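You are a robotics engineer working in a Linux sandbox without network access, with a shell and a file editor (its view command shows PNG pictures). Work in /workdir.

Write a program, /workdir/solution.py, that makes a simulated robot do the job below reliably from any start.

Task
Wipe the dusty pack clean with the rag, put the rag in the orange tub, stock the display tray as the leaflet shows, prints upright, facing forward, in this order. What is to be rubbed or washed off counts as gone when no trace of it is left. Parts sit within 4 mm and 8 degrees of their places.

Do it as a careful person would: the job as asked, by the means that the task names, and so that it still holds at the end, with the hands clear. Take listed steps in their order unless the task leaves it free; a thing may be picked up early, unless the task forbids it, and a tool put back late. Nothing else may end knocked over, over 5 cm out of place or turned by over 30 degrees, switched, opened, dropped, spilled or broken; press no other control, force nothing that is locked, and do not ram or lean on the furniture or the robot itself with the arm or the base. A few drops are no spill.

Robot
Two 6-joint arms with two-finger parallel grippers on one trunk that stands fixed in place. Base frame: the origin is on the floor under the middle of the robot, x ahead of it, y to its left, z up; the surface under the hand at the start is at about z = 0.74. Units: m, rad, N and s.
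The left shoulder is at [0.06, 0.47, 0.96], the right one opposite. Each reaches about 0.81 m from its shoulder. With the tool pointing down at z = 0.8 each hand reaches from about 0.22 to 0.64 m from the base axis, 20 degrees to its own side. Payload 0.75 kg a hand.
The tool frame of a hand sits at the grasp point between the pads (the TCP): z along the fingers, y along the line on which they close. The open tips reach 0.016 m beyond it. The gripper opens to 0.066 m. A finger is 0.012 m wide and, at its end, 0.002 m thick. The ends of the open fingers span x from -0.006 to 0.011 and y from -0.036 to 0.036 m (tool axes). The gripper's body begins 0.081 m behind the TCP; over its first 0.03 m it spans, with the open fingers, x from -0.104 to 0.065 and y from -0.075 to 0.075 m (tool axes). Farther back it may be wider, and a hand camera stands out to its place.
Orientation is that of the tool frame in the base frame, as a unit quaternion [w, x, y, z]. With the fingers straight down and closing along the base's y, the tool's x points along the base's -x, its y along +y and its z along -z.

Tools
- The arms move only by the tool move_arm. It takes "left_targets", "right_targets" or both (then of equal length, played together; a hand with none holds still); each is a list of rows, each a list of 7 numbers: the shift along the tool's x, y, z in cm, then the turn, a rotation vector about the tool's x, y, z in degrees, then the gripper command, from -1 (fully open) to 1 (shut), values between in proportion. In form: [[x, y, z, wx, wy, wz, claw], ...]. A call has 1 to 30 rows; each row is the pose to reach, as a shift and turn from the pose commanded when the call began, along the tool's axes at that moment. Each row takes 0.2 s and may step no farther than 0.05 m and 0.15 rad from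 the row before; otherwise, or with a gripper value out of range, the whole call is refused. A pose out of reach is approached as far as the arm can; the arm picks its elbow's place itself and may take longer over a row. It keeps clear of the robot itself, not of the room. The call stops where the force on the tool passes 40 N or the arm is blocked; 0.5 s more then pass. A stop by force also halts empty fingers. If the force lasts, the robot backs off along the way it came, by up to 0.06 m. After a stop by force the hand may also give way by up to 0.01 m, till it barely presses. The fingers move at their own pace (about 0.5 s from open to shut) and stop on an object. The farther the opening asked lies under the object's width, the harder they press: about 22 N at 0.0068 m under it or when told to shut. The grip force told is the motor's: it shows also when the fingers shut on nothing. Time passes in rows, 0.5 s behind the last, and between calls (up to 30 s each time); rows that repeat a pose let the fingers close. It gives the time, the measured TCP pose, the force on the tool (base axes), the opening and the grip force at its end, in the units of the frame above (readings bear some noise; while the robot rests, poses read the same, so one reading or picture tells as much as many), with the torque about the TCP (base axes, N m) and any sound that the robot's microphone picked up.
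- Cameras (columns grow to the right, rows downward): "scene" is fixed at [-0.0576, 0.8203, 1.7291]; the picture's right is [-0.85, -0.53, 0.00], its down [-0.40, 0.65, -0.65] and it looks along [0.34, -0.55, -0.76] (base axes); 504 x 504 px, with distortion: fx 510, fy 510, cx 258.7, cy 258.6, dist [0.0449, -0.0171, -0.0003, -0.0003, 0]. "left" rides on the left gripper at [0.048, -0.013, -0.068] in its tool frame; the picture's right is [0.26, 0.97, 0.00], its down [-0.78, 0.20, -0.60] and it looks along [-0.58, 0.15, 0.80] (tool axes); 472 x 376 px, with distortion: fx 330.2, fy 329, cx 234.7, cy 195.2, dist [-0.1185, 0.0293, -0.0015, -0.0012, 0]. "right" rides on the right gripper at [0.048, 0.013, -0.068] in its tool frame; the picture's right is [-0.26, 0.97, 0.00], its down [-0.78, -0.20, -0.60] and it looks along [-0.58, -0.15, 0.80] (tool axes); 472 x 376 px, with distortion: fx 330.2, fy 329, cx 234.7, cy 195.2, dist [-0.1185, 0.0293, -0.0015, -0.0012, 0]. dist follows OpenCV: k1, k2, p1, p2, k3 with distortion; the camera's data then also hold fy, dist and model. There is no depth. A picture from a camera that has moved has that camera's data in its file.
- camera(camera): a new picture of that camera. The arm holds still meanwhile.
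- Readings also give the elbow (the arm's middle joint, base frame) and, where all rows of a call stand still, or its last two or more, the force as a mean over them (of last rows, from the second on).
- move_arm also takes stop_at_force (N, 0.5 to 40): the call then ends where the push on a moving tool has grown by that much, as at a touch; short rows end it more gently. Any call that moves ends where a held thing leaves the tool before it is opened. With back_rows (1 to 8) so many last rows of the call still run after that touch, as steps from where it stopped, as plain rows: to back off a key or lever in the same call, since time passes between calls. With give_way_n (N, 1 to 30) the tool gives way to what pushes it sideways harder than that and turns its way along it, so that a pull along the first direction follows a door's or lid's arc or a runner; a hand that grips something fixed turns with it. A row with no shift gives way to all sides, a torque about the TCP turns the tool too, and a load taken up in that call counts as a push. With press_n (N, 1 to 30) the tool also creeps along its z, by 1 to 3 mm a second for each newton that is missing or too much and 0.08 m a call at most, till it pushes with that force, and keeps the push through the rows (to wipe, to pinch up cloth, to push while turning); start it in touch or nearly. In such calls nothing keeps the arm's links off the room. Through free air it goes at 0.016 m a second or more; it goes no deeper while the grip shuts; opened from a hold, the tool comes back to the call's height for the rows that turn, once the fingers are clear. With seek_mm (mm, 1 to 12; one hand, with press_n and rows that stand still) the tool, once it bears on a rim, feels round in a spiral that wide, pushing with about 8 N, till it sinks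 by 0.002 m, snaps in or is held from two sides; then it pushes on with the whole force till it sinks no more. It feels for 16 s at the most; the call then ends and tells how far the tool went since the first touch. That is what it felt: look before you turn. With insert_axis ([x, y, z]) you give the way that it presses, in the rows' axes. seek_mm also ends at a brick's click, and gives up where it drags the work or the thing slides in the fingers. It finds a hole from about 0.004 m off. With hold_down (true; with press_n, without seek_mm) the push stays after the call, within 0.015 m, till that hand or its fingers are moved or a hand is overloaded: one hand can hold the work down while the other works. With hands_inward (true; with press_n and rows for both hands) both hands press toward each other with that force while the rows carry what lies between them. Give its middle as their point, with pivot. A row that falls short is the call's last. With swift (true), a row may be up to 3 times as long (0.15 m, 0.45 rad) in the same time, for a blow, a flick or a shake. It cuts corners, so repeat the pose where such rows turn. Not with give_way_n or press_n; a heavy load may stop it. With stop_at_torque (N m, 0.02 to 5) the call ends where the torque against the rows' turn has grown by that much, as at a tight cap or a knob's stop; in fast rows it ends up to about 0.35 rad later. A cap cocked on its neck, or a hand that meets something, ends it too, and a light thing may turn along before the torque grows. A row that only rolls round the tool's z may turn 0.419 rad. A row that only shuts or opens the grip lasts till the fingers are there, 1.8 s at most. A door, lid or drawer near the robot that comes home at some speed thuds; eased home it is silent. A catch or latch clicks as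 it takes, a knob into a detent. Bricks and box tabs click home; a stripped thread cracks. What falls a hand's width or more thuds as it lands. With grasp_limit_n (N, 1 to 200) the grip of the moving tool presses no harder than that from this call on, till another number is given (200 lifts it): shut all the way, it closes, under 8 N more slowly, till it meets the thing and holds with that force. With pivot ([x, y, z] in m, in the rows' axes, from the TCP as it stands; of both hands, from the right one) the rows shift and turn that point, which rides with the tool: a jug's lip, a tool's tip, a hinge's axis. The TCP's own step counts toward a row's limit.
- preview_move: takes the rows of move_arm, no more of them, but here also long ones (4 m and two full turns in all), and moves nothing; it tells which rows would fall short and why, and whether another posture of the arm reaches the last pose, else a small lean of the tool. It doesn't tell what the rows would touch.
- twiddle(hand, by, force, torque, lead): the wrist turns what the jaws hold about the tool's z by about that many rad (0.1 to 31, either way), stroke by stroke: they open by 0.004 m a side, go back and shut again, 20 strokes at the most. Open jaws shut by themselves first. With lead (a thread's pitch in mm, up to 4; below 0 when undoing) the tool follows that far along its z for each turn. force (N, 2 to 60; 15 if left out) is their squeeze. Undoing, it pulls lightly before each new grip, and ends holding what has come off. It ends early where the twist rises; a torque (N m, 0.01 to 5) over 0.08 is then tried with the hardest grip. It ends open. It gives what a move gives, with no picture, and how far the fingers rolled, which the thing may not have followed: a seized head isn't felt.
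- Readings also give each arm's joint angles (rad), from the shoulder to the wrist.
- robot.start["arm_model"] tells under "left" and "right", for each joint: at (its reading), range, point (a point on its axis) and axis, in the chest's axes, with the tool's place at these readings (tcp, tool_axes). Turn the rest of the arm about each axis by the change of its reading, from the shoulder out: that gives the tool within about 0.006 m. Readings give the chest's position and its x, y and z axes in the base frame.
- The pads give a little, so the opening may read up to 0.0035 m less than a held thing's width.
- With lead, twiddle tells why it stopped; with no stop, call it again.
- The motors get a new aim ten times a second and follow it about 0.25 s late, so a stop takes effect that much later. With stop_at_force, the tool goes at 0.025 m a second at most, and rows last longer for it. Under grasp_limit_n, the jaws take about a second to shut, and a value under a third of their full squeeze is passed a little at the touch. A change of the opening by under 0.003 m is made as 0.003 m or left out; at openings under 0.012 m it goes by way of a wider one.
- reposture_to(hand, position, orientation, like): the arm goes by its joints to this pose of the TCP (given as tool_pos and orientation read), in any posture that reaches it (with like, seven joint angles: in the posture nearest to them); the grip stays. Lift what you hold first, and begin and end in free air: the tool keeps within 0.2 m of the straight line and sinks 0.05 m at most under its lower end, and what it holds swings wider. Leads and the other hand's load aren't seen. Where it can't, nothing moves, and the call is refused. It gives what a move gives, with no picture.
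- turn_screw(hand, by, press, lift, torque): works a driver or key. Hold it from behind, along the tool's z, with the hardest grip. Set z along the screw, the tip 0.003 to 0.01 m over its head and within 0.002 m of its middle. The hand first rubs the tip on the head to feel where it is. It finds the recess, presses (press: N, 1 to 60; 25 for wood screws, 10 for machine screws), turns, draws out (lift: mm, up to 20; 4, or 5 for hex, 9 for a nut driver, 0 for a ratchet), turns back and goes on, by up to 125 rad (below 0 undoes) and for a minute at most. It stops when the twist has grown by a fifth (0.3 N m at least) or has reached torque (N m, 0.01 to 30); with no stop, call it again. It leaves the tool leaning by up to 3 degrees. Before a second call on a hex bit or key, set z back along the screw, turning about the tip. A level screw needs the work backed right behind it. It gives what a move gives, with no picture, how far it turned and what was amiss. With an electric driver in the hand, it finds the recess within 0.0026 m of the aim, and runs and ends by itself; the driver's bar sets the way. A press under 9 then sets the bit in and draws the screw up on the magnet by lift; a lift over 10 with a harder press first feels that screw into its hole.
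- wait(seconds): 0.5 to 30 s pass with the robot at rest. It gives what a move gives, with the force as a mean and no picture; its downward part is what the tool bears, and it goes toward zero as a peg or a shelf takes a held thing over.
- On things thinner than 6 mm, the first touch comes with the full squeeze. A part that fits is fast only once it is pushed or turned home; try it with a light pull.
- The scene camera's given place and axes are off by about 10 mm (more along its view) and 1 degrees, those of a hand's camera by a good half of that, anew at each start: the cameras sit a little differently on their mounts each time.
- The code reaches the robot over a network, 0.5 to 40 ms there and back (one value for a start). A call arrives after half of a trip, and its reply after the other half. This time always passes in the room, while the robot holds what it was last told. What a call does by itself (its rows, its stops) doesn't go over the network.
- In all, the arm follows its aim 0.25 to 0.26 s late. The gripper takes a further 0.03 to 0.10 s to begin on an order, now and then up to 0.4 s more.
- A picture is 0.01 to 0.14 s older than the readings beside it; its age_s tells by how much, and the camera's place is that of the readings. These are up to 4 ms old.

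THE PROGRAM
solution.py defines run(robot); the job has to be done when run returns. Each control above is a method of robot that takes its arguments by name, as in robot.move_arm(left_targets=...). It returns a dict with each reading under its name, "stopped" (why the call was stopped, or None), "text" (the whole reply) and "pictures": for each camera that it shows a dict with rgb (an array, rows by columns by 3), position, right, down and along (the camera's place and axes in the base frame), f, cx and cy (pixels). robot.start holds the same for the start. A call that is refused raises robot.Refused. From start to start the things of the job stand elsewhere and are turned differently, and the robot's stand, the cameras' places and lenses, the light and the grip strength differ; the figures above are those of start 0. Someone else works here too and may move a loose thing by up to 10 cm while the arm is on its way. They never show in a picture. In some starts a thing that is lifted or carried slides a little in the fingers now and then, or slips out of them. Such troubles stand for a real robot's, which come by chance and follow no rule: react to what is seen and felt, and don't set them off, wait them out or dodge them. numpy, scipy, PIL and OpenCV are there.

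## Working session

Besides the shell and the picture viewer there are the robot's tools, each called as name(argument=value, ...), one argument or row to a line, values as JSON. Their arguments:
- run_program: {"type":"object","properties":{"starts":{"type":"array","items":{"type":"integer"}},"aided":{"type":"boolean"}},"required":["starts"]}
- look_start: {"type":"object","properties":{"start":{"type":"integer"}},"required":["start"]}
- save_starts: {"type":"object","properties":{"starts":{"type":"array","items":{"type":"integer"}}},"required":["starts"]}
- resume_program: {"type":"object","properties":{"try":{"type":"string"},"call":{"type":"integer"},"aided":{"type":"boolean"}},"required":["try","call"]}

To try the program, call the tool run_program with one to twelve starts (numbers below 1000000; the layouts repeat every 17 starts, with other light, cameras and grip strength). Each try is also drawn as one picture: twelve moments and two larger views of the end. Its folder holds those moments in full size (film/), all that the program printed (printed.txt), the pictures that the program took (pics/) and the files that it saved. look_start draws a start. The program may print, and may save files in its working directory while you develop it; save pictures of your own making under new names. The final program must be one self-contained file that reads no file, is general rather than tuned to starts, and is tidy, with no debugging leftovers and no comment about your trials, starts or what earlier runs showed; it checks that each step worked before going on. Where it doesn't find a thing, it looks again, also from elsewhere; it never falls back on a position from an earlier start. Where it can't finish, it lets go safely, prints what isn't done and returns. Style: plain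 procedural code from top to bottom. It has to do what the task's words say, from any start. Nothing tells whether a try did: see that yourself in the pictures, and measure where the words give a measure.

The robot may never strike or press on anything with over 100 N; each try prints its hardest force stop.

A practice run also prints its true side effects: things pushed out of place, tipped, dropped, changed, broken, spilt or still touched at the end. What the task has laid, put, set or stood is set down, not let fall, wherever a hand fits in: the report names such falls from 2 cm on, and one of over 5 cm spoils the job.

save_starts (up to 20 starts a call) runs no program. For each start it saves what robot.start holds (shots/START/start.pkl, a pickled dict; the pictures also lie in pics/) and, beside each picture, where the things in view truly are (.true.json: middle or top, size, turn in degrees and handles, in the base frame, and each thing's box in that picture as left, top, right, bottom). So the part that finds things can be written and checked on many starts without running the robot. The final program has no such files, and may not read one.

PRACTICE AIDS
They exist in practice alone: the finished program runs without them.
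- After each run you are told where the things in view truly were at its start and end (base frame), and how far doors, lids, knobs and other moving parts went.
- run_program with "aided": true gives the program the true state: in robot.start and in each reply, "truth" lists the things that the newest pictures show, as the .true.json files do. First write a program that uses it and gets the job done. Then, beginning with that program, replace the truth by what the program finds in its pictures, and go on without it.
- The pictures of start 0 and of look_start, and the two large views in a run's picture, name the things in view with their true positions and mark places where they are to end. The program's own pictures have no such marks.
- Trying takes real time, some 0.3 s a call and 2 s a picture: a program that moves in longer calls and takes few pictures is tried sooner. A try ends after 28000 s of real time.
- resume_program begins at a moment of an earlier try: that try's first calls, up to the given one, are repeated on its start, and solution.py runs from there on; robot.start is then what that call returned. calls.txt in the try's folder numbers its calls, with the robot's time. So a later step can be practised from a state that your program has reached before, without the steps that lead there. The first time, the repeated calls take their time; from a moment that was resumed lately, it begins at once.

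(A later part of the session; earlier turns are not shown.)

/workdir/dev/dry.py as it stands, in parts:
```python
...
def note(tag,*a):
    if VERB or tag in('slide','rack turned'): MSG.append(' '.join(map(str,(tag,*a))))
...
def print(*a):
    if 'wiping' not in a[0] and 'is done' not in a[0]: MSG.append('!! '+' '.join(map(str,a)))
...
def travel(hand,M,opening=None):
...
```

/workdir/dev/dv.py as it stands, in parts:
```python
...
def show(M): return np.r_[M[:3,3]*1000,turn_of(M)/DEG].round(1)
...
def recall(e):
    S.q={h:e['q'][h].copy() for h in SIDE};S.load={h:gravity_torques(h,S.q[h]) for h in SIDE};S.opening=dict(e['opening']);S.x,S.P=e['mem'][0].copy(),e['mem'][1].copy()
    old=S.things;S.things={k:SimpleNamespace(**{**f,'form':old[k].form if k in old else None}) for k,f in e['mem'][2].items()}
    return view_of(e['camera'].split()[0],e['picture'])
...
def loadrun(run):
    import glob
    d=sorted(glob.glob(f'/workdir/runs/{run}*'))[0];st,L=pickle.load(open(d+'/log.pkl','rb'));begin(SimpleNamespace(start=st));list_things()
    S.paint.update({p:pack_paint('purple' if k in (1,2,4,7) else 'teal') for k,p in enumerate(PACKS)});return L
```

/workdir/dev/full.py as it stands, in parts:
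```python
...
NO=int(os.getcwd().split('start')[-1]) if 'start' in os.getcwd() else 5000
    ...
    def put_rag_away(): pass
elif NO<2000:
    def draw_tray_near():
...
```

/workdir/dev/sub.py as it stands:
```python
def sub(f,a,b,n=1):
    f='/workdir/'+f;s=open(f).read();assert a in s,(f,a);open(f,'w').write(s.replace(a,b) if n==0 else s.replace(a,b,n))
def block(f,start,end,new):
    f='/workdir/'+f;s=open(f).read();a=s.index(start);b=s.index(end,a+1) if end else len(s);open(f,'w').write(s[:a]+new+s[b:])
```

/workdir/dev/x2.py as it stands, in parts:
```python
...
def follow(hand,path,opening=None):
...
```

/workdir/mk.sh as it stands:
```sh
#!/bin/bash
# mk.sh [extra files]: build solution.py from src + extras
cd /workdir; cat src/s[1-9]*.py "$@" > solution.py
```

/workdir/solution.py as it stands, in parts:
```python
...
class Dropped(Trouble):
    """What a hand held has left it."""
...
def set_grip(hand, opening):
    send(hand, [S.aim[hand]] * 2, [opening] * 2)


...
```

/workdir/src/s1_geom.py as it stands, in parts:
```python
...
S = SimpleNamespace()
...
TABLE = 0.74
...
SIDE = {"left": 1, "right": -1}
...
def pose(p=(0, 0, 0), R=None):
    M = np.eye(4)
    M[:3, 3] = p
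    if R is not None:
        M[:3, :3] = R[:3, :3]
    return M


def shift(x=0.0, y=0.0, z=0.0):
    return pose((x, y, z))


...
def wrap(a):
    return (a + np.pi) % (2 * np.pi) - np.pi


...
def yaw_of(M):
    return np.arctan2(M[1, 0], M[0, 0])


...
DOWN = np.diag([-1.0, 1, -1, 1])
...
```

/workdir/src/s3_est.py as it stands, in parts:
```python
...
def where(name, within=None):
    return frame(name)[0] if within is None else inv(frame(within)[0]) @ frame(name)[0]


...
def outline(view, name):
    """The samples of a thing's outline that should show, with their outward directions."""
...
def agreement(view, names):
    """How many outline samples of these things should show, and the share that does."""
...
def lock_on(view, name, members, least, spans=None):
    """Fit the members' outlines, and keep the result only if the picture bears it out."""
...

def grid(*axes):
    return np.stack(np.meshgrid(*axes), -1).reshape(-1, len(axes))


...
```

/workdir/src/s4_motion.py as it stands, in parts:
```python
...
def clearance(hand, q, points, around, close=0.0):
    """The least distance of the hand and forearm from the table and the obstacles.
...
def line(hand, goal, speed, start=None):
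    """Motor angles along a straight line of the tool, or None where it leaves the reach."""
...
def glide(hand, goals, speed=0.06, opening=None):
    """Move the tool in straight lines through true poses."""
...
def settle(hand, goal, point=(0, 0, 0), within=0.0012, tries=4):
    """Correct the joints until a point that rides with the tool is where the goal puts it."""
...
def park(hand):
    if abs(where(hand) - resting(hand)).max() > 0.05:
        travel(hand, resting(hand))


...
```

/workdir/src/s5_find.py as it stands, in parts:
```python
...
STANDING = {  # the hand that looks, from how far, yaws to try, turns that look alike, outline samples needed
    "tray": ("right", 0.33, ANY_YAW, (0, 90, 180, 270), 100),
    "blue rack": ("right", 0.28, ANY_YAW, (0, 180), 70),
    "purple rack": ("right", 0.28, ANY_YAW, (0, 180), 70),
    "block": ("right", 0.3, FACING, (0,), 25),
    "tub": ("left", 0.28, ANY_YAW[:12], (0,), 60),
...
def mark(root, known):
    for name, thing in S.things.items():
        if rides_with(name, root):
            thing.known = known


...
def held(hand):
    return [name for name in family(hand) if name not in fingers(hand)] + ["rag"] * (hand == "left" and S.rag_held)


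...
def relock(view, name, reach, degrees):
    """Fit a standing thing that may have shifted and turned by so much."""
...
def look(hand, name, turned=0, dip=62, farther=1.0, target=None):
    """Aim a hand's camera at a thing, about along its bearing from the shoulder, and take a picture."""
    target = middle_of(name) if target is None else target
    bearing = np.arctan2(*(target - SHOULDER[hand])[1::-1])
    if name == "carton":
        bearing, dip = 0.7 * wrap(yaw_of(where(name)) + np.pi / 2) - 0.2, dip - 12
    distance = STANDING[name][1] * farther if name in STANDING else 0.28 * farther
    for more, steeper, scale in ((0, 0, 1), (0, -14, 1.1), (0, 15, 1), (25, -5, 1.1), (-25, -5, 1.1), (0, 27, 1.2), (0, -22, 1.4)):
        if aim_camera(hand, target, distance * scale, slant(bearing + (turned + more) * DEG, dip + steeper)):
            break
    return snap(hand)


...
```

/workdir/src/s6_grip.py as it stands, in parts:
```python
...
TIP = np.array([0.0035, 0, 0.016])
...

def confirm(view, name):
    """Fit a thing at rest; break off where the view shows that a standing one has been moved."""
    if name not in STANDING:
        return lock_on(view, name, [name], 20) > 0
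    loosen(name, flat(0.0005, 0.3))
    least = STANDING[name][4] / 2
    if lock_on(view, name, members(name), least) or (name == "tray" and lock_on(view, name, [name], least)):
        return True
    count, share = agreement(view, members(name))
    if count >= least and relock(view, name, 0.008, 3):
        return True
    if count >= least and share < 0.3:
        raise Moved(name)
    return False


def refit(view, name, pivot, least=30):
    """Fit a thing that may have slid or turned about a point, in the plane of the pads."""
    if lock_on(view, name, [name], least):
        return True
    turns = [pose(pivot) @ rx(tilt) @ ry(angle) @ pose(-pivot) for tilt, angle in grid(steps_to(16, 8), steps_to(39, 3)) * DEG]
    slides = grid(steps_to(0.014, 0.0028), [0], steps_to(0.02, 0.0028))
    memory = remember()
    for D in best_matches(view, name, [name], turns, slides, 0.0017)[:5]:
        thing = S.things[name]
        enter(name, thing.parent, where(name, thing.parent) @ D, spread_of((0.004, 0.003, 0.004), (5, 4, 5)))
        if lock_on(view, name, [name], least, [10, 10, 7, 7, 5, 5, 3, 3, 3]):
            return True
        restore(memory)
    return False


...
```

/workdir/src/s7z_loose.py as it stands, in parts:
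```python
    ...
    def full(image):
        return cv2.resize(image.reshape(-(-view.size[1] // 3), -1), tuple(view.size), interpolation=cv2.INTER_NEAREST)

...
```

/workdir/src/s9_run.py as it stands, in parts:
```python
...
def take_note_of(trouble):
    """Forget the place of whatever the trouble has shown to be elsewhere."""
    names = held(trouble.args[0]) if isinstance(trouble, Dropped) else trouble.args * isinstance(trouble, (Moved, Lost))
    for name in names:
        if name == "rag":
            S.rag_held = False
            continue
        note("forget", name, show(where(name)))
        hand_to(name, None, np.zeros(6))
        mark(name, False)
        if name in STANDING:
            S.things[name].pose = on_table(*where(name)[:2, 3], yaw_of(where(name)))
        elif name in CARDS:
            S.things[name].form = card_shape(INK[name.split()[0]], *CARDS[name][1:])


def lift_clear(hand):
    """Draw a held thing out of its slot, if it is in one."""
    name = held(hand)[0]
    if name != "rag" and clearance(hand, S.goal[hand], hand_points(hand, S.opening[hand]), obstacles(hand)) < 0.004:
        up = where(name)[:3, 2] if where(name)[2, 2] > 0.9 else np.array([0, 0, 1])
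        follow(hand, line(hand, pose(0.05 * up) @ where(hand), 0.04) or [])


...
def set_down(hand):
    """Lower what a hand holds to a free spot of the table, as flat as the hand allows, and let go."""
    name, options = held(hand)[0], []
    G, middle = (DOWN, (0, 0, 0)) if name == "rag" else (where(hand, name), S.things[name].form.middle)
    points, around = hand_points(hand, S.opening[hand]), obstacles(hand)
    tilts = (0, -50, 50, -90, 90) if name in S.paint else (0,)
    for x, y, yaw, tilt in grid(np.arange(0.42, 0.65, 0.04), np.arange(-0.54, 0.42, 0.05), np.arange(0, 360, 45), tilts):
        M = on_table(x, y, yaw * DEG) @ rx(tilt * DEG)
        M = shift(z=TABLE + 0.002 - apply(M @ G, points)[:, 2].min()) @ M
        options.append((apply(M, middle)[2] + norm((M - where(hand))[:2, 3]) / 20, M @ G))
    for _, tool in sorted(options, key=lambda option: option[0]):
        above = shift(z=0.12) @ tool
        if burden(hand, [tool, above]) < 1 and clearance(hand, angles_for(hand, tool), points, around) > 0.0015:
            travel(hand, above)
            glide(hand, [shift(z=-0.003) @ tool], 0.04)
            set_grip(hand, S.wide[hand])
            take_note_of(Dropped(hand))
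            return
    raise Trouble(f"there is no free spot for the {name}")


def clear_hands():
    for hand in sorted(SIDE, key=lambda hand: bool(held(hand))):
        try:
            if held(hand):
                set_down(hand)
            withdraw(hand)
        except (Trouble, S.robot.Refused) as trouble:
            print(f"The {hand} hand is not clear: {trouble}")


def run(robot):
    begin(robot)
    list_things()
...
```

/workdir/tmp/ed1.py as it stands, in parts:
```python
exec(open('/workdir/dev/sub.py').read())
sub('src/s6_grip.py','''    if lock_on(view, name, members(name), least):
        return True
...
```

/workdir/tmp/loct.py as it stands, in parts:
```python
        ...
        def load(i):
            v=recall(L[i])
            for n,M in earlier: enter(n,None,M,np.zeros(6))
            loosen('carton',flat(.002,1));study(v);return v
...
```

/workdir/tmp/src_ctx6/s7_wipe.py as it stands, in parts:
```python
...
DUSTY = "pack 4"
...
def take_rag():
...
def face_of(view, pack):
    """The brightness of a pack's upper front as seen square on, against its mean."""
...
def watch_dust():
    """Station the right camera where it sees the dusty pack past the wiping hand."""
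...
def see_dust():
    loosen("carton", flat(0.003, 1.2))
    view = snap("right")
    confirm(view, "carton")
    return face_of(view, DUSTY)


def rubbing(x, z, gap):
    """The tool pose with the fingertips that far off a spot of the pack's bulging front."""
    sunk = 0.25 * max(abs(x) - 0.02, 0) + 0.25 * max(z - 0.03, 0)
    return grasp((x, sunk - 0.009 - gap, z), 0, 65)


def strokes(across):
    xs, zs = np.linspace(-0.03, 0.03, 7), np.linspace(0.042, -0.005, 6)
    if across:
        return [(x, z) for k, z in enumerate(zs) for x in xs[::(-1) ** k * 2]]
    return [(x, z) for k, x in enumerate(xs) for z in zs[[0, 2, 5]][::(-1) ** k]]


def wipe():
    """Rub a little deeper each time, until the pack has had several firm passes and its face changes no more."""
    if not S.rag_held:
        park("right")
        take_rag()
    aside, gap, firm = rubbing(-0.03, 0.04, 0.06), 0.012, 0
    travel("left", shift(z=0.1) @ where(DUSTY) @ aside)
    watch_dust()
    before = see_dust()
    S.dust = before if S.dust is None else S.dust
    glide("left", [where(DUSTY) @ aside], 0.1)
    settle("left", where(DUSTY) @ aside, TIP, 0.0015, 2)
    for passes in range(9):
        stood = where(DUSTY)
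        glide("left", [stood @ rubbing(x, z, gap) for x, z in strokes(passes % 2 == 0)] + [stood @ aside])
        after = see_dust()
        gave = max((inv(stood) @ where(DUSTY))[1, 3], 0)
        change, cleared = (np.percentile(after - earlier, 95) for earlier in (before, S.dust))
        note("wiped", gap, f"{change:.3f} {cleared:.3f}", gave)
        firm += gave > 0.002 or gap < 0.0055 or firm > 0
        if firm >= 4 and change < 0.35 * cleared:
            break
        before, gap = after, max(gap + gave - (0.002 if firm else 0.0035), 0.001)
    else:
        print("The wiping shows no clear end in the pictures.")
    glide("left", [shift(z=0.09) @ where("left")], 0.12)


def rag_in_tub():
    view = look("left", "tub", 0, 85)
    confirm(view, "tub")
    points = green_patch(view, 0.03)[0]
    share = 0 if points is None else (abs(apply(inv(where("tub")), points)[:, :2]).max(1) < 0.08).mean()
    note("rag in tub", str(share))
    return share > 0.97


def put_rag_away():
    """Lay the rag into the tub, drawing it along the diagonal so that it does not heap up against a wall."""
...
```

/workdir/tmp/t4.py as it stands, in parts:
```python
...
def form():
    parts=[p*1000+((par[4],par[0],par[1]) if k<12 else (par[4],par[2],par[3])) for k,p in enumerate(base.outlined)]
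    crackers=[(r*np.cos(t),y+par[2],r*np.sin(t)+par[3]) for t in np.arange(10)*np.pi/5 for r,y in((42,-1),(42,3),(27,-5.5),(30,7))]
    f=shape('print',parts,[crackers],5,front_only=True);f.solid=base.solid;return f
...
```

View /workdir/tmp/a.png

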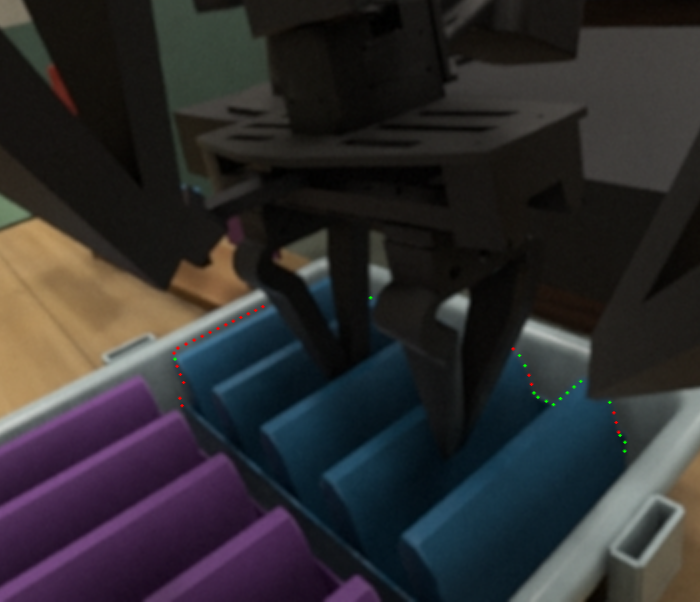

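```bash
cd /workdir && cat > tmp/ed.py <<'E'
exec(open('/workdir/dev/sub.py').read())
sub('src/s3_est.py','''def grid(*axes):''','''def holds_true(view, names, least):
    """Whether the picture bears out these things' poses as they stand."""
    count, share = agreement(view, names)
    return count >= least and share > 0.7


def grid(*axes):''')
sub('src/s6_grip.py','''    if lock_on(view, name, [name], least):
        return True
    turns =''','''    if lock_on(view, name, [name], least) or holds_true(view, [name], least):
        return True
    if name in STANDING:
        least = 90
    if len(outline(view, name)[0]) < least and name in STANDING:
        return False
    turns =''')
sub('src/s6_grip.py','''    if name in STANDING:
        least = 90
    if len(outline(view, name)[0]) < least and name in STANDING:
        return False
''','''    if name in STANDING:  # a rack's fins are all alike, so most of it has to show
        least = 90
''')
sub('src/s6_grip.py','''def confirm(view, name):
    """Fit a thing at rest; break off where the view shows that a standing one has been moved."""''','''def confirm(view, name, reach=0.008, degrees=3):
    """Fit a thing at rest; break off where the view shows that a standing one has been moved by more than so much."""''')
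sub('src/s6_grip.py','''    if count >= least and relock(view, name, 0.008, 3):''','''    if count >= least and (share > 0.7 or relock(view, name, reach, degrees)):''')
sub('src/s7_wipe.py','''    confirm(view, "carton")
    return face_of(view, DUSTY)''','''    confirm(view, "carton", 0.02, 9)
    return face_of(view, DUSTY)''')
sub('src/s5_find.py','''        bearing, dip = 0.7 * wrap(yaw_of(where(name)) + np.pi / 2) - 0.2, dip - 12''','''        bearing, dip = 0.7 * wrap(yaw_of(where(name)) + np.pi / 2) + (0.8 if hand == "right" else -0.2), dip - 12''')
sub('src/s9_run.py','''    """Draw a held thing out of its slot, if it is in one."""
    name = held(hand)[0]
    if name != "rag" and clearance(''','''    """Take the rag out of the cameras' way; draw any other held thing out of its slot, if it is in one."""
    name = held(hand)[0]
    if name == "rag":
        follow(hand, line(hand, pose((0, 0, max(TABLE + 0.22 - where(hand)[2, 3], 0))) @ where(hand), 0.1) or [])
        park(hand)
    elif clearance(''')
sub('src/s9_run.py','''    G, middle = (DOWN, (0, 0, 0)) if name == "rag" else (where(hand, name), S.things[name].form.middle)
''','''    G, middle = where(hand, name), S.things[name].form.middle
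''')
sub('src/s9_run.py','''def clear_hands():
    for hand in sorted(SIDE, key=lambda hand: bool(held(hand))):
        try:
            if held(hand):
                set_down(hand)
''','''def clear_hands():
    """Lay down whatever is still held, and park both hands."""
    if len(S.home) == len(STANDING):
        S.floor = TABLE
        for name in STANDING:
            mark(name, True)
    for hand in sorted(SIDE, key=lambda hand: bool(held(hand))):
        try:
            if held(hand):
                lift_clear(hand)
                put_rag_away() if held(hand) == ["rag"] else set_down(hand)
''')
sub('src/s9_run.py','''                put_rag_away() if held(hand) == ["rag"] else set_down(hand)
''','''            if held(hand) == ["rag"]:
                put_rag_away()
            elif held(hand):
                set_down(hand)
''')
block('src/s7_wipe.py','def wipe():','def rag_in_tub','''def wipe():
    """Rub a little deeper each time, until the pack has had several firm passes and its face changes no more."""
    if not S.rag_held:
        park("right")
        take_rag()
    aside, gap, firm = rubbing(-0.03, 0.04, 0.06), 0.014, 0
    travel("left", shift(z=0.1) @ where(DUSTY) @ aside)
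    watch_dust()
    before = see_dust()
    S.dust = before if S.dust is None else S.dust
    for passes in range(9):
        stood = where(DUSTY)
        glide("left", [stood @ aside], 0.1)
        if not passes:
            settle("left", stood @ aside, TIP, 0.0015, 2)
        glide("left", [stood @ rubbing(x, z, gap) for x, z in strokes(passes % 2 == 0)] + [stood @ aside])
        glide("left", [shift(z=0.1) @ stood @ aside], 0.15)
        after = see_dust()
        gave = max((inv(stood) @ where(DUSTY))[1, 3], 0)
        change, cleared = (np.percentile(after - earlier, 95) for earlier in (before, S.dust))
        note("wiped", gap, f"{change:.3f} {cleared:.3f}", gave)
        firm += gave > 0.002 or gap < 0.0055 or firm > 0
        if firm >= 4 and change < 0.35 * cleared:
            return
        before, gap = after, max(gap + gave - (0.002 if firm else 0.0035), 0.001)
    print("The wiping shows no clear end in the pictures.")


''')
sub('dev/full.py','elif NO<2000:','elif NO<2000 or NO in (2008,2019,2013,2021):')
E
python tmp/ed.py; sed -n '/^def clear_hands/,/^def run/p' src/s9_run.py; python - <<'E'
exec(open('/workdir/dev/load.py').read())
L=loadrun('026_start2008')
v=recall(L[35]);print(confirm(v,'carton',0.02,9),show(where('carton')))
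L=loadrun('026_start2019')
v=recall(L[34]);print(confirm(v,'carton',0.02,9),show(where('carton')))
E
```

```text
def clear_hands():
    """Lay down whatever is still held, and park both hands."""
    if len(S.home) == len(STANDING):
        S.floor = TABLE
        for name in STANDING:
            mark(name, True)
    for hand in sorted(SIDE, key=lambda hand: bool(held(hand))):
        try:
            if held(hand):
                lift_clear(hand)
            if held(hand) == ["rag"]:
                put_rag_away()
            elif held(hand):
                set_down(hand)
            withdraw(hand)
        except (Trouble, S.robot.Refused) as trouble:
            print(f"The {hand} hand is not clear: {trouble}")


def run(robot):
True [518.8 208.2 740.    0.    0.  -88.2]
True [577.3 190.6 740.    0.    0.  -90.5]
```

```bash
cd /workdir && cat > dev/x3.py <<'E'

# dev experiment: 1020..1039 open the fingers during the rag's first lift; 1040..1059 aim 8 cm beside the rag at first
ONCE=[True]
if 1020<=NO<1040:
    _follow3=follow
    def follow(hand,path,opening=None):
        if S.rag_held and ONCE[0]:
            ONCE[0]=False;_follow3(hand,path[:6+NO%6],opening);note('release rag')
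            try: set_grip(hand,S.wide[hand])
            except Trouble: pass
            raise Dropped(hand)
        _follow3(hand,path,opening)
if 1040<=NO<1060:
    _find_rag=find_rag
    def find_rag(hint=None):
        m,b=_find_rag(hint)
        if ONCE[0]: ONCE[0]=False;m=m+(0.0,-0.07,0)
        return m,b
E
./mk.sh dev/dv.py dev/hook.py dev/full.py dev/x3.py && python -m py_compile solution.py
```

```text
(no output)
```

run_program(
  starts=[2008,2019,2013,2021,1020,1027,1029,1031,1042],
  aided=true,
)

```text
start 2008: the program ran to its end; ended at 227 s after 111 calls; force stops 0; side effects: none; picture: runs/027_start2008/film.png
truly, at the start (base frame, m): rag middle [0.282, 0.162, 0.752], its own corners [[0.368, 0.216, 0.747], [0.309, 0.159, 0.743], [0.225, 0.072, 0.743], [0.238, 0.219, 0.743]], 50% lying open; dusty pack middle [0.456, 0.17, 0.804], turned -91.0 degrees; tub top [0.306, 0.318, 0.744], turned -86.0 degrees; display tray middle [0.444, -0.036, 0.767], turned -98.0 degrees; purple rack middle [0.551, -0.495, 0.767], turned -155.0 degrees; new sweet cracker pack middle [0.494, 0.27, 0.804], turned -91.0 degrees; new sweet cracker pack middle [0.53, 0.27, 0.804], turned -91.0 degrees; new sweet cracker pack middle [0.564, 0.169, 0.804], turned -91.0 degrees; purple price ticket middle [0.259, -0.274, 0.785], turned -86.0 degrees; blue rack middle [0.485, -0.248, 0.767], turned -87.0 degrees; new salted cracker pack middle [0.458, 0.27, 0.804], turned -91.0 degrees; new salted cracker pack middle [0.492, 0.17, 0.804], turned -91.0 degrees; new salted cracker pack middle [0.528, 0.17, 0.804], turned -91.0 degrees; new salted cracker pack middle [0.566, 0.269, 0.804], turned -91.0 degrees; blue price ticket middle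 [0.265, -0.353, 0.785], turned -86.0 degrees; red sign middle [0.275, -0.463, 0.83], turned -86.0 degrees
truly, at the end (base frame, m): rag middle [0.318, 0.332, 0.76], its own corners [[0.356, 0.27, 0.747], [0.33, 0.316, 0.752], [0.231, 0.326, 0.747], [0.315, 0.393, 0.746]], 43% lying open; dusty pack middle [0.473, 0.164, 0.804], turned -87.0 degrees; tub top [0.306, 0.318, 0.744], turned -86.0 degrees; display tray middle [0.444, -0.036, 0.767], turned -98.0 degrees; purple rack middle [0.551, -0.495, 0.767], turned -155.0 degrees; new sweet cracker pack middle [0.504, 0.265, 0.804], turned -87.0 degrees; new sweet cracker pack middle [0.54, 0.267, 0.804], turned -87.0 degrees; new sweet cracker pack middle [0.581, 0.169, 0.804], turned -87.0 degrees; purple price ticket middle [0.259, -0.274, 0.785], turned -86.0 degrees; blue rack middle [0.485, -0.248, 0.767], turned -87.0 degrees; new salted cracker pack middle [0.468, 0.264, 0.804], turned -87.0 degrees; new salted cracker pack middle [0.509, 0.166, 0.804], turned -87.0 degrees; new salted cracker pack middle [0.545, 0.167, 0.804], turned -87.0 degrees; new salted cracker pack middle [0.576, 0.269, 0.804], turned -87.0 degrees; blue price ticket middle [0.265, -0.353, 0.785], turned -86.0 degrees; red sign middle [0.275, -0.463, 0.83], turned -86.0 degrees
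pa? ra? pa? pa? pa? ti? ra? pa? pa? pa? pa? ti? si?

start 2019: the program ran to its end; ended at 224 s after 105 calls; force stops 0; side effects: none; picture: runs/027_start2019/film.png
truly, at the start (base frame, m): rag middle [0.332, 0.112, 0.752], its own corners [[0.418, 0.166, 0.747], [0.359, 0.109, 0.743], [0.275, 0.022, 0.743], [0.288, 0.169, 0.743]], 50% lying open; dusty pack middle [0.513, 0.148, 0.804], turned -93.0 degrees; tub top [0.35, 0.269, 0.744], turned -89.0 degrees; display tray middle [0.439, -0.092, 0.767], turned -90.0 degrees; purple rack middle [0.606, -0.473, 0.767], turned 118.0 degrees; new sweet cracker pack middle [0.555, 0.246, 0.804], turned -93.0 degrees; new sweet cracker pack middle [0.591, 0.244, 0.804], turned -93.0 degrees; new sweet cracker pack middle [0.621, 0.142, 0.804], turned -93.0 degrees; purple price ticket middle [0.337, -0.298, 0.785], turned -76.0 degrees; blue rack middle [0.55, -0.295, 0.767], turned -95.0 degrees; new salted cracker pack middle [0.519, 0.248, 0.804], turned -93.0 degrees; new salted cracker pack middle [0.549, 0.146, 0.804], turned -93.0 degrees; new salted cracker pack middle [0.585, 0.144, 0.804], turned -93.0 degrees; new salted cracker pack middle [0.627, 0.242, 0.804], turned -93.0 degrees; blue price ticket middle [0.357, -0.376, 0.785], turned -76.0 degrees; red sign middle [0.387, -0.482, 0.83], turned -76.0 degrees
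truly, at the end (base frame, m): rag middle [0.37, 0.268, 0.759], its own corners [[0.426, 0.199, 0.754], [0.385, 0.247, 0.747], [0.276, 0.259, 0.747], [0.375, 0.315, 0.747]], 42% lying open; dusty pack middle [0.536, 0.136, 0.804], turned -88.0 degrees; tub top [0.35, 0.269, 0.744], turned -89.0 degrees; display tray middle [0.439, -0.092, 0.767], turned -90.0 degrees; purple rack middle [0.606, -0.473, 0.767], turned 118.0 degrees; new sweet cracker pack middle [0.569, 0.238, 0.804], turned -88.0 degrees; new sweet cracker pack middle [0.605, 0.239, 0.804], turned -88.0 degrees; new sweet cracker pack middle [0.644, 0.14, 0.804], turned -88.0 degrees; purple price ticket middle [0.337, -0.298, 0.785], turned -76.0 degrees; blue rack middle [0.55, -0.295, 0.767], turned -95.0 degrees; new salted cracker pack middle [0.533, 0.237, 0.804], turned -88.0 degrees; new salted cracker pack middle [0.572, 0.138, 0.804], turned -88.0 degrees; new salted cracker pack middle [0.608, 0.139, 0.804], turned -88.0 degrees; new salted cracker pack middle [0.641, 0.24, 0.804], turned -88.0 degrees; blue price ticket middle [0.357, -0.376, 0.785], turned -76.0 degrees; red sign middle [0.387, -0.482, 0.83], turned -76.0 degrees
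pa? ra? pa? pa? pa? ti? ra? pa? pa? pa? pa? ti? si?

start 2013: the program ran to its end; ended at 207 s after 99 calls; force stops 0; side effects: none; picture: runs/027_start2013/film.png
truly, at the start (base frame, m): rag middle [0.382, 0.112, 0.752], its own corners [[0.468, 0.166, 0.747], [0.409, 0.109, 0.743], [0.325, 0.022, 0.743], [0.338, 0.169, 0.743]], 50% lying open; dusty pack middle [0.562, 0.153, 0.804], turned -96.0 degrees; display tray middle [0.47, -0.111, 0.767], turned -90.0 degrees; purple rack middle [0.628, -0.508, 0.767], turned -103.0 degrees; new sweet cracker pack middle [0.608, 0.249, 0.804], turned -96.0 degrees; new sweet cracker pack middle [0.644, 0.245, 0.804], turned -96.0 degrees; new sweet cracker pack middle [0.669, 0.142, 0.804], turned -96.0 degrees; purple price ticket middle [0.397, -0.286, 0.785], turned -90.0 degrees; blue rack middle [0.553, -0.356, 0.767], turned -100.0 degrees; new salted cracker pack middle [0.572, 0.253, 0.804], turned -96.0 degrees; new salted cracker pack middle [0.598, 0.149, 0.804], turned -96.0 degrees; new salted cracker pack middle [0.634, 0.146, 0.804], turned -96.0 degrees; new salted cracker pack middle [0.68, 0.242, 0.804], turned -96.0 degrees; blue price ticket middle [0.397, -0.366, 0.785], turned -90.0 degrees; red sign middle [0.399, -0.476, 0.83], turned -90.0 degrees; teal tray middle [0.502, 0.78, 0.757], turned -90.0 degrees
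truly, at the end (base frame, m): rag middle [0.421, 0.283, 0.761], its own corners [[0.444, 0.217, 0.747], [0.426, 0.263, 0.753], [0.335, 0.269, 0.747], [0.422, 0.337, 0.747]], 42% lying open; dusty pack middle [0.571, 0.146, 0.804], turned -93.0 degrees; tub top [0.409, 0.274, 0.744], turned -90.0 degrees; display tray middle [0.47, -0.111, 0.767], turned -90.0 degrees; purple rack middle [0.628, -0.508, 0.767], turned -103.0 degrees; new sweet cracker pack middle [0.613, 0.245, 0.804], turned -93.0 degrees; new sweet cracker pack middle [0.649, 0.242, 0.804], turned -93.0 degrees; new sweet cracker pack middle [0.679, 0.141, 0.804], turned -93.0 degrees; purple price ticket middle [0.397, -0.286, 0.785], turned -90.0 degrees; blue rack middle [0.553, -0.356, 0.767], turned -100.0 degrees; new salted cracker pack middle [0.577, 0.247, 0.804], turned -93.0 degrees; new salted cracker pack middle [0.607, 0.145, 0.804], turned -93.0 degrees; new salted cracker pack middle [0.643, 0.143, 0.804], turned -93.0 degrees; new salted cracker pack middle [0.685, 0.24, 0.804], turned -93.0 degrees; red sign middle [0.399, -0.476, 0.83], turned -90.0 degrees; orange tub middle [0.409, 0.274, 0.76], turned -90.0 degrees
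pa? ra? pa? pa? pa? ti? ra? pa? pa? pa? pa? si?

start 2021: the program ran to its end; ended at 258 s after 119 calls; force stops 0; side effects: none; picture: runs/027_start2021/film.png
truly, at the start (base frame, m): rag middle [0.382, 0.062, 0.752], its own corners [[0.468, 0.116, 0.747], [0.409, 0.059, 0.743], [0.325, -0.028, 0.743], [0.338, 0.119, 0.743]], 50% lying open; dusty pack middle [0.559, 0.105, 0.804], turned -91.0 degrees; tub top [0.407, 0.267, 0.744], turned -86.0 degrees; display tray middle [0.56, -0.18, 0.767], turned -91.0 degrees; purple rack middle [0.68, -0.495, 0.767], turned 95.0 degrees; new sweet cracker pack middle [0.596, 0.204, 0.804], turned -91.0 degrees; new sweet cracker pack middle [0.632, 0.204, 0.804], turned -91.0 degrees; new sweet cracker pack middle [0.667, 0.104, 0.804], turned -91.0 degrees; purple price ticket middle [0.357, -0.372, 0.785], turned -70.0 degrees; blue rack middle [0.572, -0.37, 0.767], turned -90.0 degrees; new salted cracker pack middle [0.56, 0.205, 0.804], turned -91.0 degrees; new salted cracker pack middle [0.595, 0.104, 0.804], turned -91.0 degrees; new salted cracker pack middle [0.631, 0.104, 0.804], turned -91.0 degrees; new salted cracker pack middle [0.668, 0.204, 0.804], turned -91.0 degrees; blue price ticket middle [0.384, -0.447, 0.785], turned -70.0 degrees; red sign middle [0.423, -0.55, 0.83], turned -70.0 degrees
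truly, at the end (base frame, m): rag middle [0.426, 0.279, 0.761], its own corners [[0.461, 0.223, 0.747], [0.448, 0.272, 0.753], [0.346, 0.238, 0.747], [0.42, 0.325, 0.747]], 42% lying open; dusty pack middle [0.575, 0.099, 0.804], turned -87.0 degrees; tub top [0.407, 0.267, 0.744], turned -86.0 degrees; display tray middle [0.56, -0.18, 0.767], turned -91.0 degrees; purple rack middle [0.68, -0.495, 0.767], turned 95.0 degrees; new sweet cracker pack middle [0.607, 0.201, 0.804], turned -87.0 degrees; new sweet cracker pack middle [0.643, 0.203, 0.804], turned -87.0 degrees; new sweet cracker pack middle [0.683, 0.104, 0.804], turned -87.0 degrees; purple price ticket middle [0.357, -0.372, 0.785], turned -70.0 degrees; blue rack middle [0.572, -0.37, 0.767], turned -90.0 degrees; new salted cracker pack middle [0.571, 0.199, 0.804], turned -87.0 degrees; new salted cracker pack middle [0.611, 0.101, 0.804], turned -87.0 degrees; new salted cracker pack middle [0.647, 0.103, 0.804], turned -87.0 degrees; new salted cracker pack middle [0.679, 0.204, 0.804], turned -87.0 degrees; blue price ticket middle [0.384, -0.447, 0.785], turned -70.0 degrees; red sign middle [0.423, -0.55, 0.83], turned -70.0 degrees
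pa? ra? pa? pa? pa? ti? ra? pa? pa? pa? pa? ti? si?

start 1020: the program ran to its end; ended at 266 s after 135 calls; force stops 0; side effects: none; picture: runs/027_start1020/film.png
truly, at the start (base frame, m): rag middle [0.282, 0.112, 0.752], its own corners [[0.368, 0.166, 0.747], [0.309, 0.109, 0.743], [0.225, 0.022, 0.743], [0.238, 0.169, 0.743]], 50% lying open; dusty pack middle [0.465, 0.125, 0.804], turned -88.0 degrees; tub top [0.311, 0.27, 0.744], turned -92.0 degrees; display tray middle [0.436, -0.084, 0.767], turned -83.0 degrees; purple rack middle [0.474, -0.574, 0.767], turned -155.0 degrees; new sweet cracker pack middle [0.497, 0.227, 0.804], turned -88.0 degrees; new sweet cracker pack middle [0.533, 0.228, 0.804], turned -88.0 degrees; new sweet cracker pack middle [0.573, 0.13, 0.804], turned -88.0 degrees; purple price ticket middle [0.318, -0.274, 0.785], turned -104.0 degrees; blue rack middle [0.49, -0.313, 0.767], turned -105.0 degrees; new salted cracker pack middle [0.461, 0.225, 0.804], turned -88.0 degrees; new salted cracker pack middle [0.501, 0.127, 0.804], turned -88.0 degrees; new salted cracker pack middle [0.537, 0.128, 0.804], turned -88.0 degrees; new salted cracker pack middle [0.569, 0.23, 0.804], turned -88.0 degrees; blue price ticket middle [0.299, -0.352, 0.785], turned -104.0 degrees; red sign middle [0.274, -0.459, 0.83], turned -104.0 degrees
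truly, at the end (base frame, m): rag middle [0.328, 0.284, 0.761], its own corners [[0.306, 0.219, 0.747], [0.332, 0.268, 0.757], [0.245, 0.285, 0.747], [0.387, 0.339, 0.747]], 44% lying open; dusty pack middle [0.478, 0.121, 0.804], turned -85.0 degrees; tub top [0.311, 0.27, 0.744], turned -92.0 degrees; display tray middle [0.436, -0.084, 0.767], turned -83.0 degrees; purple rack middle [0.474, -0.574, 0.767], turned -155.0 degrees; new sweet cracker pack middle [0.506, 0.224, 0.804], turned -85.0 degrees; new sweet cracker pack middle [0.542, 0.227, 0.804], turned -85.0 degrees; new sweet cracker pack middle [0.586, 0.13, 0.804], turned -85.0 degrees; blue rack middle [0.49, -0.313, 0.767], turned -105.0 degrees; new salted cracker pack middle [0.47, 0.221, 0.804], turned -85.0 degrees; new salted cracker pack middle [0.514, 0.125, 0.804], turned -85.0 degrees; new salted cracker pack middle [0.55, 0.128, 0.804], turned -85.0 degrees; new salted cracker pack middle [0.578, 0.23, 0.804], turned -85.0 degrees; red sign middle [0.274, -0.459, 0.83], turned -104.0 degrees; delivery insert middle [0.519, 0.175, 0.767], turned -85.0 degrees; orange tub middle [0.311, 0.27, 0.76], turned -92.0 degrees
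n37 wipe: Dropped: left
pa? ra? pa? pa? pa? ra? pa? pa? pa? pa? si?

start 1027: the program ran to its end; ended at 240 s after 119 calls; force stops 0; side effects: none; picture: runs/027_start1027/film.png
truly, at the start (base frame, m): rag middle [0.382, 0.112, 0.752], its own corners [[0.468, 0.166, 0.747], [0.409, 0.109, 0.743], [0.325, 0.022, 0.743], [0.338, 0.169, 0.743]], 50% lying open; dusty pack middle [0.562, 0.153, 0.804], turned -96.0 degrees; tub top [0.409, 0.274, 0.744], turned -90.0 degrees; display tray middle [0.47, -0.111, 0.767], turned -90.0 degrees; purple rack middle [0.628, -0.508, 0.767], turned -103.0 degrees; new sweet cracker pack middle [0.608, 0.249, 0.804], turned -96.0 degrees; new sweet cracker pack middle [0.644, 0.245, 0.804], turned -96.0 degrees; new sweet cracker pack middle [0.669, 0.142, 0.804], turned -96.0 degrees; purple price ticket middle [0.397, -0.286, 0.785], turned -90.0 degrees; blue rack middle [0.553, -0.356, 0.767], turned -100.0 degrees; new salted cracker pack middle [0.572, 0.253, 0.804], turned -96.0 degrees; new salted cracker pack middle [0.598, 0.149, 0.804], turned -96.0 degrees; new salted cracker pack middle [0.634, 0.146, 0.804], turned -96.0 degrees; new salted cracker pack middle [0.68, 0.242, 0.804], turned -96.0 degrees; blue price ticket middle [0.397, -0.366, 0.785], turned -90.0 degrees; red sign middle [0.399, -0.476, 0.83], turned -90.0 degrees
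truly, at the end (base frame, m): rag middle [0.418, 0.283, 0.761], its own corners [[0.405, 0.22, 0.762], [0.425, 0.265, 0.758], [0.335, 0.281, 0.747], [0.431, 0.346, 0.747]], 36% lying open; dusty pack middle [0.576, 0.146, 0.804], turned -92.0 degrees; tub top [0.409, 0.274, 0.744], turned -90.0 degrees; display tray middle [0.47, -0.111, 0.767], turned -90.0 degrees; purple rack middle [0.628, -0.508, 0.767], turned -103.0 degrees; new sweet cracker pack middle [0.616, 0.245, 0.804], turned -92.0 degrees; new sweet cracker pack middle [0.652, 0.244, 0.804], turned -92.0 degrees; new sweet cracker pack middle [0.684, 0.142, 0.804], turned -92.0 degrees; purple price ticket middle [0.397, -0.286, 0.785], turned -90.0 degrees; blue rack middle [0.553, -0.356, 0.767], turned -100.0 degrees; new salted cracker pack middle [0.58, 0.246, 0.804], turned -92.0 degrees; new salted cracker pack middle [0.612, 0.145, 0.804], turned -92.0 degrees; new salted cracker pack middle [0.648, 0.144, 0.804], turned -92.0 degrees; new salted cracker pack middle [0.688, 0.242, 0.804], turned -92.0 degrees; blue price ticket middle [0.397, -0.366, 0.785], turned -90.0 degrees; red sign middle [0.399, -0.476, 0.83], turned -90.0 degrees
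n35 wipe: Dropped: left
pa? ra? pa? pa? pa? ti? ra? pa? pa? pa? pa? ti? si?

start 1029: the program ran to its end; ended at 258 s after 127 calls; force stops 0; side effects: none; picture: runs/027_start1029/film.png
truly, at the start (base frame, m): rag middle [0.282, 0.062, 0.752], its own corners [[0.368, 0.116, 0.747], [0.309, 0.059, 0.743], [0.225, -0.028, 0.743], [0.238, 0.119, 0.743]], 50% lying open; dusty pack middle [0.469, 0.073, 0.804], turned -90.0 degrees; tub top [0.295, 0.272, 0.744], turned -95.0 degrees; display tray middle [0.359, -0.154, 0.767], turned -179.0 degrees; purple rack middle [0.476, -0.597, 0.767], turned 52.0 degrees; new sweet cracker pack middle [0.505, 0.173, 0.804], turned -90.0 degrees; new sweet cracker pack middle [0.541, 0.173, 0.804], turned -90.0 degrees; new sweet cracker pack middle [0.577, 0.072, 0.804], turned -90.0 degrees; purple price ticket middle [0.25, -0.342, 0.785], turned -84.0 degrees; blue rack middle [0.467, -0.422, 0.767], turned 84.0 degrees; new salted cracker pack middle [0.469, 0.173, 0.804], turned -90.0 degrees; new salted cracker pack middle [0.505, 0.073, 0.804], turned -90.0 degrees; new salted cracker pack middle [0.541, 0.073, 0.804], turned -90.0 degrees; new salted cracker pack middle [0.577, 0.172, 0.804], turned -90.0 degrees; blue price ticket middle [0.259, -0.421, 0.785], turned -84.0 degrees; red sign middle [0.272, -0.531, 0.83], turned -84.0 degrees
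truly, at the end (base frame, m): rag middle [0.285, 0.289, 0.763], its own corners [[0.36, 0.234, 0.747], [0.286, 0.271, 0.747], [0.247, 0.258, 0.747], [0.293, 0.338, 0.746]], 41% lying open; dusty pack middle [0.484, 0.068, 0.804], turned -87.0 degrees; tub top [0.295, 0.272, 0.744], turned -95.0 degrees; display tray middle [0.359, -0.154, 0.767], turned -179.0 degrees; purple rack middle [0.476, -0.597, 0.767], turned 52.0 degrees; new sweet cracker pack middle [0.515, 0.169, 0.804], turned -87.0 degrees; new sweet cracker pack middle [0.551, 0.171, 0.804], turned -87.0 degrees; new sweet cracker pack middle [0.591, 0.073, 0.804], turned -87.0 degrees; purple price ticket middle [0.25, -0.342, 0.785], turned -84.0 degrees; blue rack middle [0.467, -0.422, 0.767], turned 84.0 degrees; new salted cracker pack middle [0.479, 0.168, 0.804], turned -87.0 degrees; new salted cracker pack middle [0.52, 0.07, 0.804], turned -87.0 degrees; new salted cracker pack middle [0.555, 0.071, 0.804], turned -87.0 degrees; new salted cracker pack middle [0.587, 0.173, 0.804], turned -87.0 degrees; red sign middle [0.272, -0.531, 0.83], turned -84.0 degrees; delivery insert middle [0.526, 0.12, 0.767], turned -87.0 degrees
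n35 wipe: Dropped: left
pa? ra? pa? pa? pa? ti? ra? pa? pa? pa? pa? si?

start 1031: the program ran to its end; ended at 228 s after 115 calls; force stops 0; side effects: none; picture: runs/027_start1031/film.png
truly, at the start (base frame, m): rag middle [0.382, 0.212, 0.752], its own corners [[0.468, 0.266, 0.747], [0.409, 0.209, 0.743], [0.325, 0.122, 0.743], [0.338, 0.269, 0.743]], 50% lying open; dusty pack middle [0.565, 0.222, 0.804], turned -85.0 degrees; tub top [0.414, 0.431, 0.744], turned -93.0 degrees; display tray middle [0.56, -0.012, 0.767], turned -90.0 degrees; purple rack middle [0.637, -0.413, 0.767], turned -27.0 degrees; new sweet cracker pack middle [0.593, 0.325, 0.804], turned -85.0 degrees; new sweet cracker pack middle [0.629, 0.327, 0.804], turned -85.0 degrees; new sweet cracker pack middle [0.673, 0.231, 0.804], turned -85.0 degrees; purple price ticket middle [0.38, -0.226, 0.785], turned -80.0 degrees; blue rack middle [0.659, -0.233, 0.767], turned -102.0 degrees; new salted cracker pack middle [0.557, 0.322, 0.804], turned -85.0 degrees; new salted cracker pack middle [0.601, 0.225, 0.804], turned -85.0 degrees; new salted cracker pack middle [0.637, 0.228, 0.804], turned -85.0 degrees; new salted cracker pack middle [0.665, 0.33, 0.804], turned -85.0 degrees; blue price ticket middle [0.394, -0.304, 0.785], turned -80.0 degrees; red sign middle [0.415, -0.412, 0.83], turned -80.0 degrees
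truly, at the end (base frame, m): rag middle [0.428, 0.441, 0.759], its own corners [[0.486, 0.377, 0.756], [0.419, 0.431, 0.747], [0.34, 0.427, 0.747], [0.47, 0.503, 0.75]], 43% lying open; dusty pack middle [0.578, 0.214, 0.804], turned -81.0 degrees; tub top [0.414, 0.431, 0.744], turned -93.0 degrees; display tray middle [0.56, -0.012, 0.767], turned -90.0 degrees; purple rack middle [0.637, -0.413, 0.767], turned -27.0 degrees; new sweet cracker pack middle [0.598, 0.318, 0.804], turned -81.0 degrees; new sweet cracker pack middle [0.633, 0.324, 0.804], turned -81.0 degrees; new sweet cracker pack middle [0.685, 0.231, 0.804], turned -81.0 degrees; purple price ticket middle [0.38, -0.226, 0.785], turned -80.0 degrees; blue rack middle [0.659, -0.233, 0.767], turned -102.0 degrees; new salted cracker pack middle [0.562, 0.313, 0.804], turned -81.0 degrees; new salted cracker pack middle [0.613, 0.22, 0.804], turned -81.0 degrees; new salted cracker pack middle [0.649, 0.225, 0.804], turned -81.0 degrees; new salted cracker pack middle [0.669, 0.33, 0.804], turned -81.0 degrees; blue price ticket middle [0.394, -0.304, 0.785], turned -80.0 degrees; red sign middle [0.415, -0.412, 0.83], turned -80.0 degrees
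n33 wipe: Dropped: left
pa? ra? pa? pa? pa? ti? ra? pa? pa? pa? pa? ti? si?

start 1042: the program ran to its end; ended at 239 s after 116 calls; force stops 0; side effects: none; picture: runs/027_start1042/film.png
truly, at the start (base frame, m): rag middle [0.382, 0.212, 0.752], its own corners [[0.468, 0.266, 0.747], [0.409, 0.209, 0.743], [0.325, 0.122, 0.743], [0.338, 0.269, 0.743]], 50% lying open; dusty pack middle [0.551, 0.223, 0.804], turned -90.0 degrees; tub top [0.402, 0.399, 0.744], turned -99.0 degrees; display tray middle [0.517, 0.011, 0.767], turned -82.0 degrees; purple rack middle [0.593, -0.416, 0.767], turned 168.0 degrees; new sweet cracker pack middle [0.588, 0.322, 0.804], turned -90.0 degrees; new sweet cracker pack middle [0.624, 0.322, 0.804], turned -90.0 degrees; new sweet cracker pack middle [0.659, 0.222, 0.804], turned -90.0 degrees; purple price ticket middle [0.354, -0.227, 0.785], turned -78.0 degrees; blue rack middle [0.604, -0.222, 0.767], turned -98.0 degrees; new salted cracker pack middle [0.552, 0.323, 0.804], turned -90.0 degrees; new salted cracker pack middle [0.587, 0.222, 0.804], turned -90.0 degrees; new salted cracker pack middle [0.623, 0.222, 0.804], turned -90.0 degrees; new salted cracker pack middle [0.66, 0.322, 0.804], turned -90.0 degrees; blue price ticket middle [0.371, -0.305, 0.785], turned -78.0 degrees; red sign middle [0.397, -0.412, 0.83], turned -78.0 degrees
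truly, at the end (base frame, m): rag middle [0.394, 0.413, 0.76], its own corners [[0.446, 0.355, 0.747], [0.402, 0.399, 0.747], [0.327, 0.395, 0.747], [0.397, 0.475, 0.746]], 44% lying open; dusty pack middle [0.564, 0.215, 0.804], turned -87.0 degrees; tub top [0.402, 0.399, 0.744], turned -99.0 degrees; display tray middle [0.517, 0.011, 0.767], turned -82.0 degrees; purple rack middle [0.593, -0.416, 0.767], turned 168.0 degrees; new sweet cracker pack middle [0.595, 0.317, 0.804], turned -87.0 degrees; new sweet cracker pack middle [0.631, 0.319, 0.804], turned -87.0 degrees; new sweet cracker pack middle [0.672, 0.22, 0.804], turned -87.0 degrees; blue rack middle [0.604, -0.222, 0.767], turned -98.0 degrees; new salted cracker pack middle [0.559, 0.315, 0.804], turned -87.0 degrees; new salted cracker pack middle [0.6, 0.217, 0.804], turned -87.0 degrees; new salted cracker pack middle [0.636, 0.219, 0.804], turned -87.0 degrees; new salted cracker pack middle [0.667, 0.32, 0.804], turned -87.0 degrees; blue price ticket middle [0.371, -0.305, 0.785], turned -78.0 degrees; red sign middle [0.397, -0.412, 0.83], turned -78.0 degrees; orange tub middle [0.402, 0.399, 0.76], turned -99.0 degrees
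n32 wipe: Trouble: the rag has been moved
pa? ra? pa? pa? pa? ra? pa? pa? pa? pa? ti? si?
```

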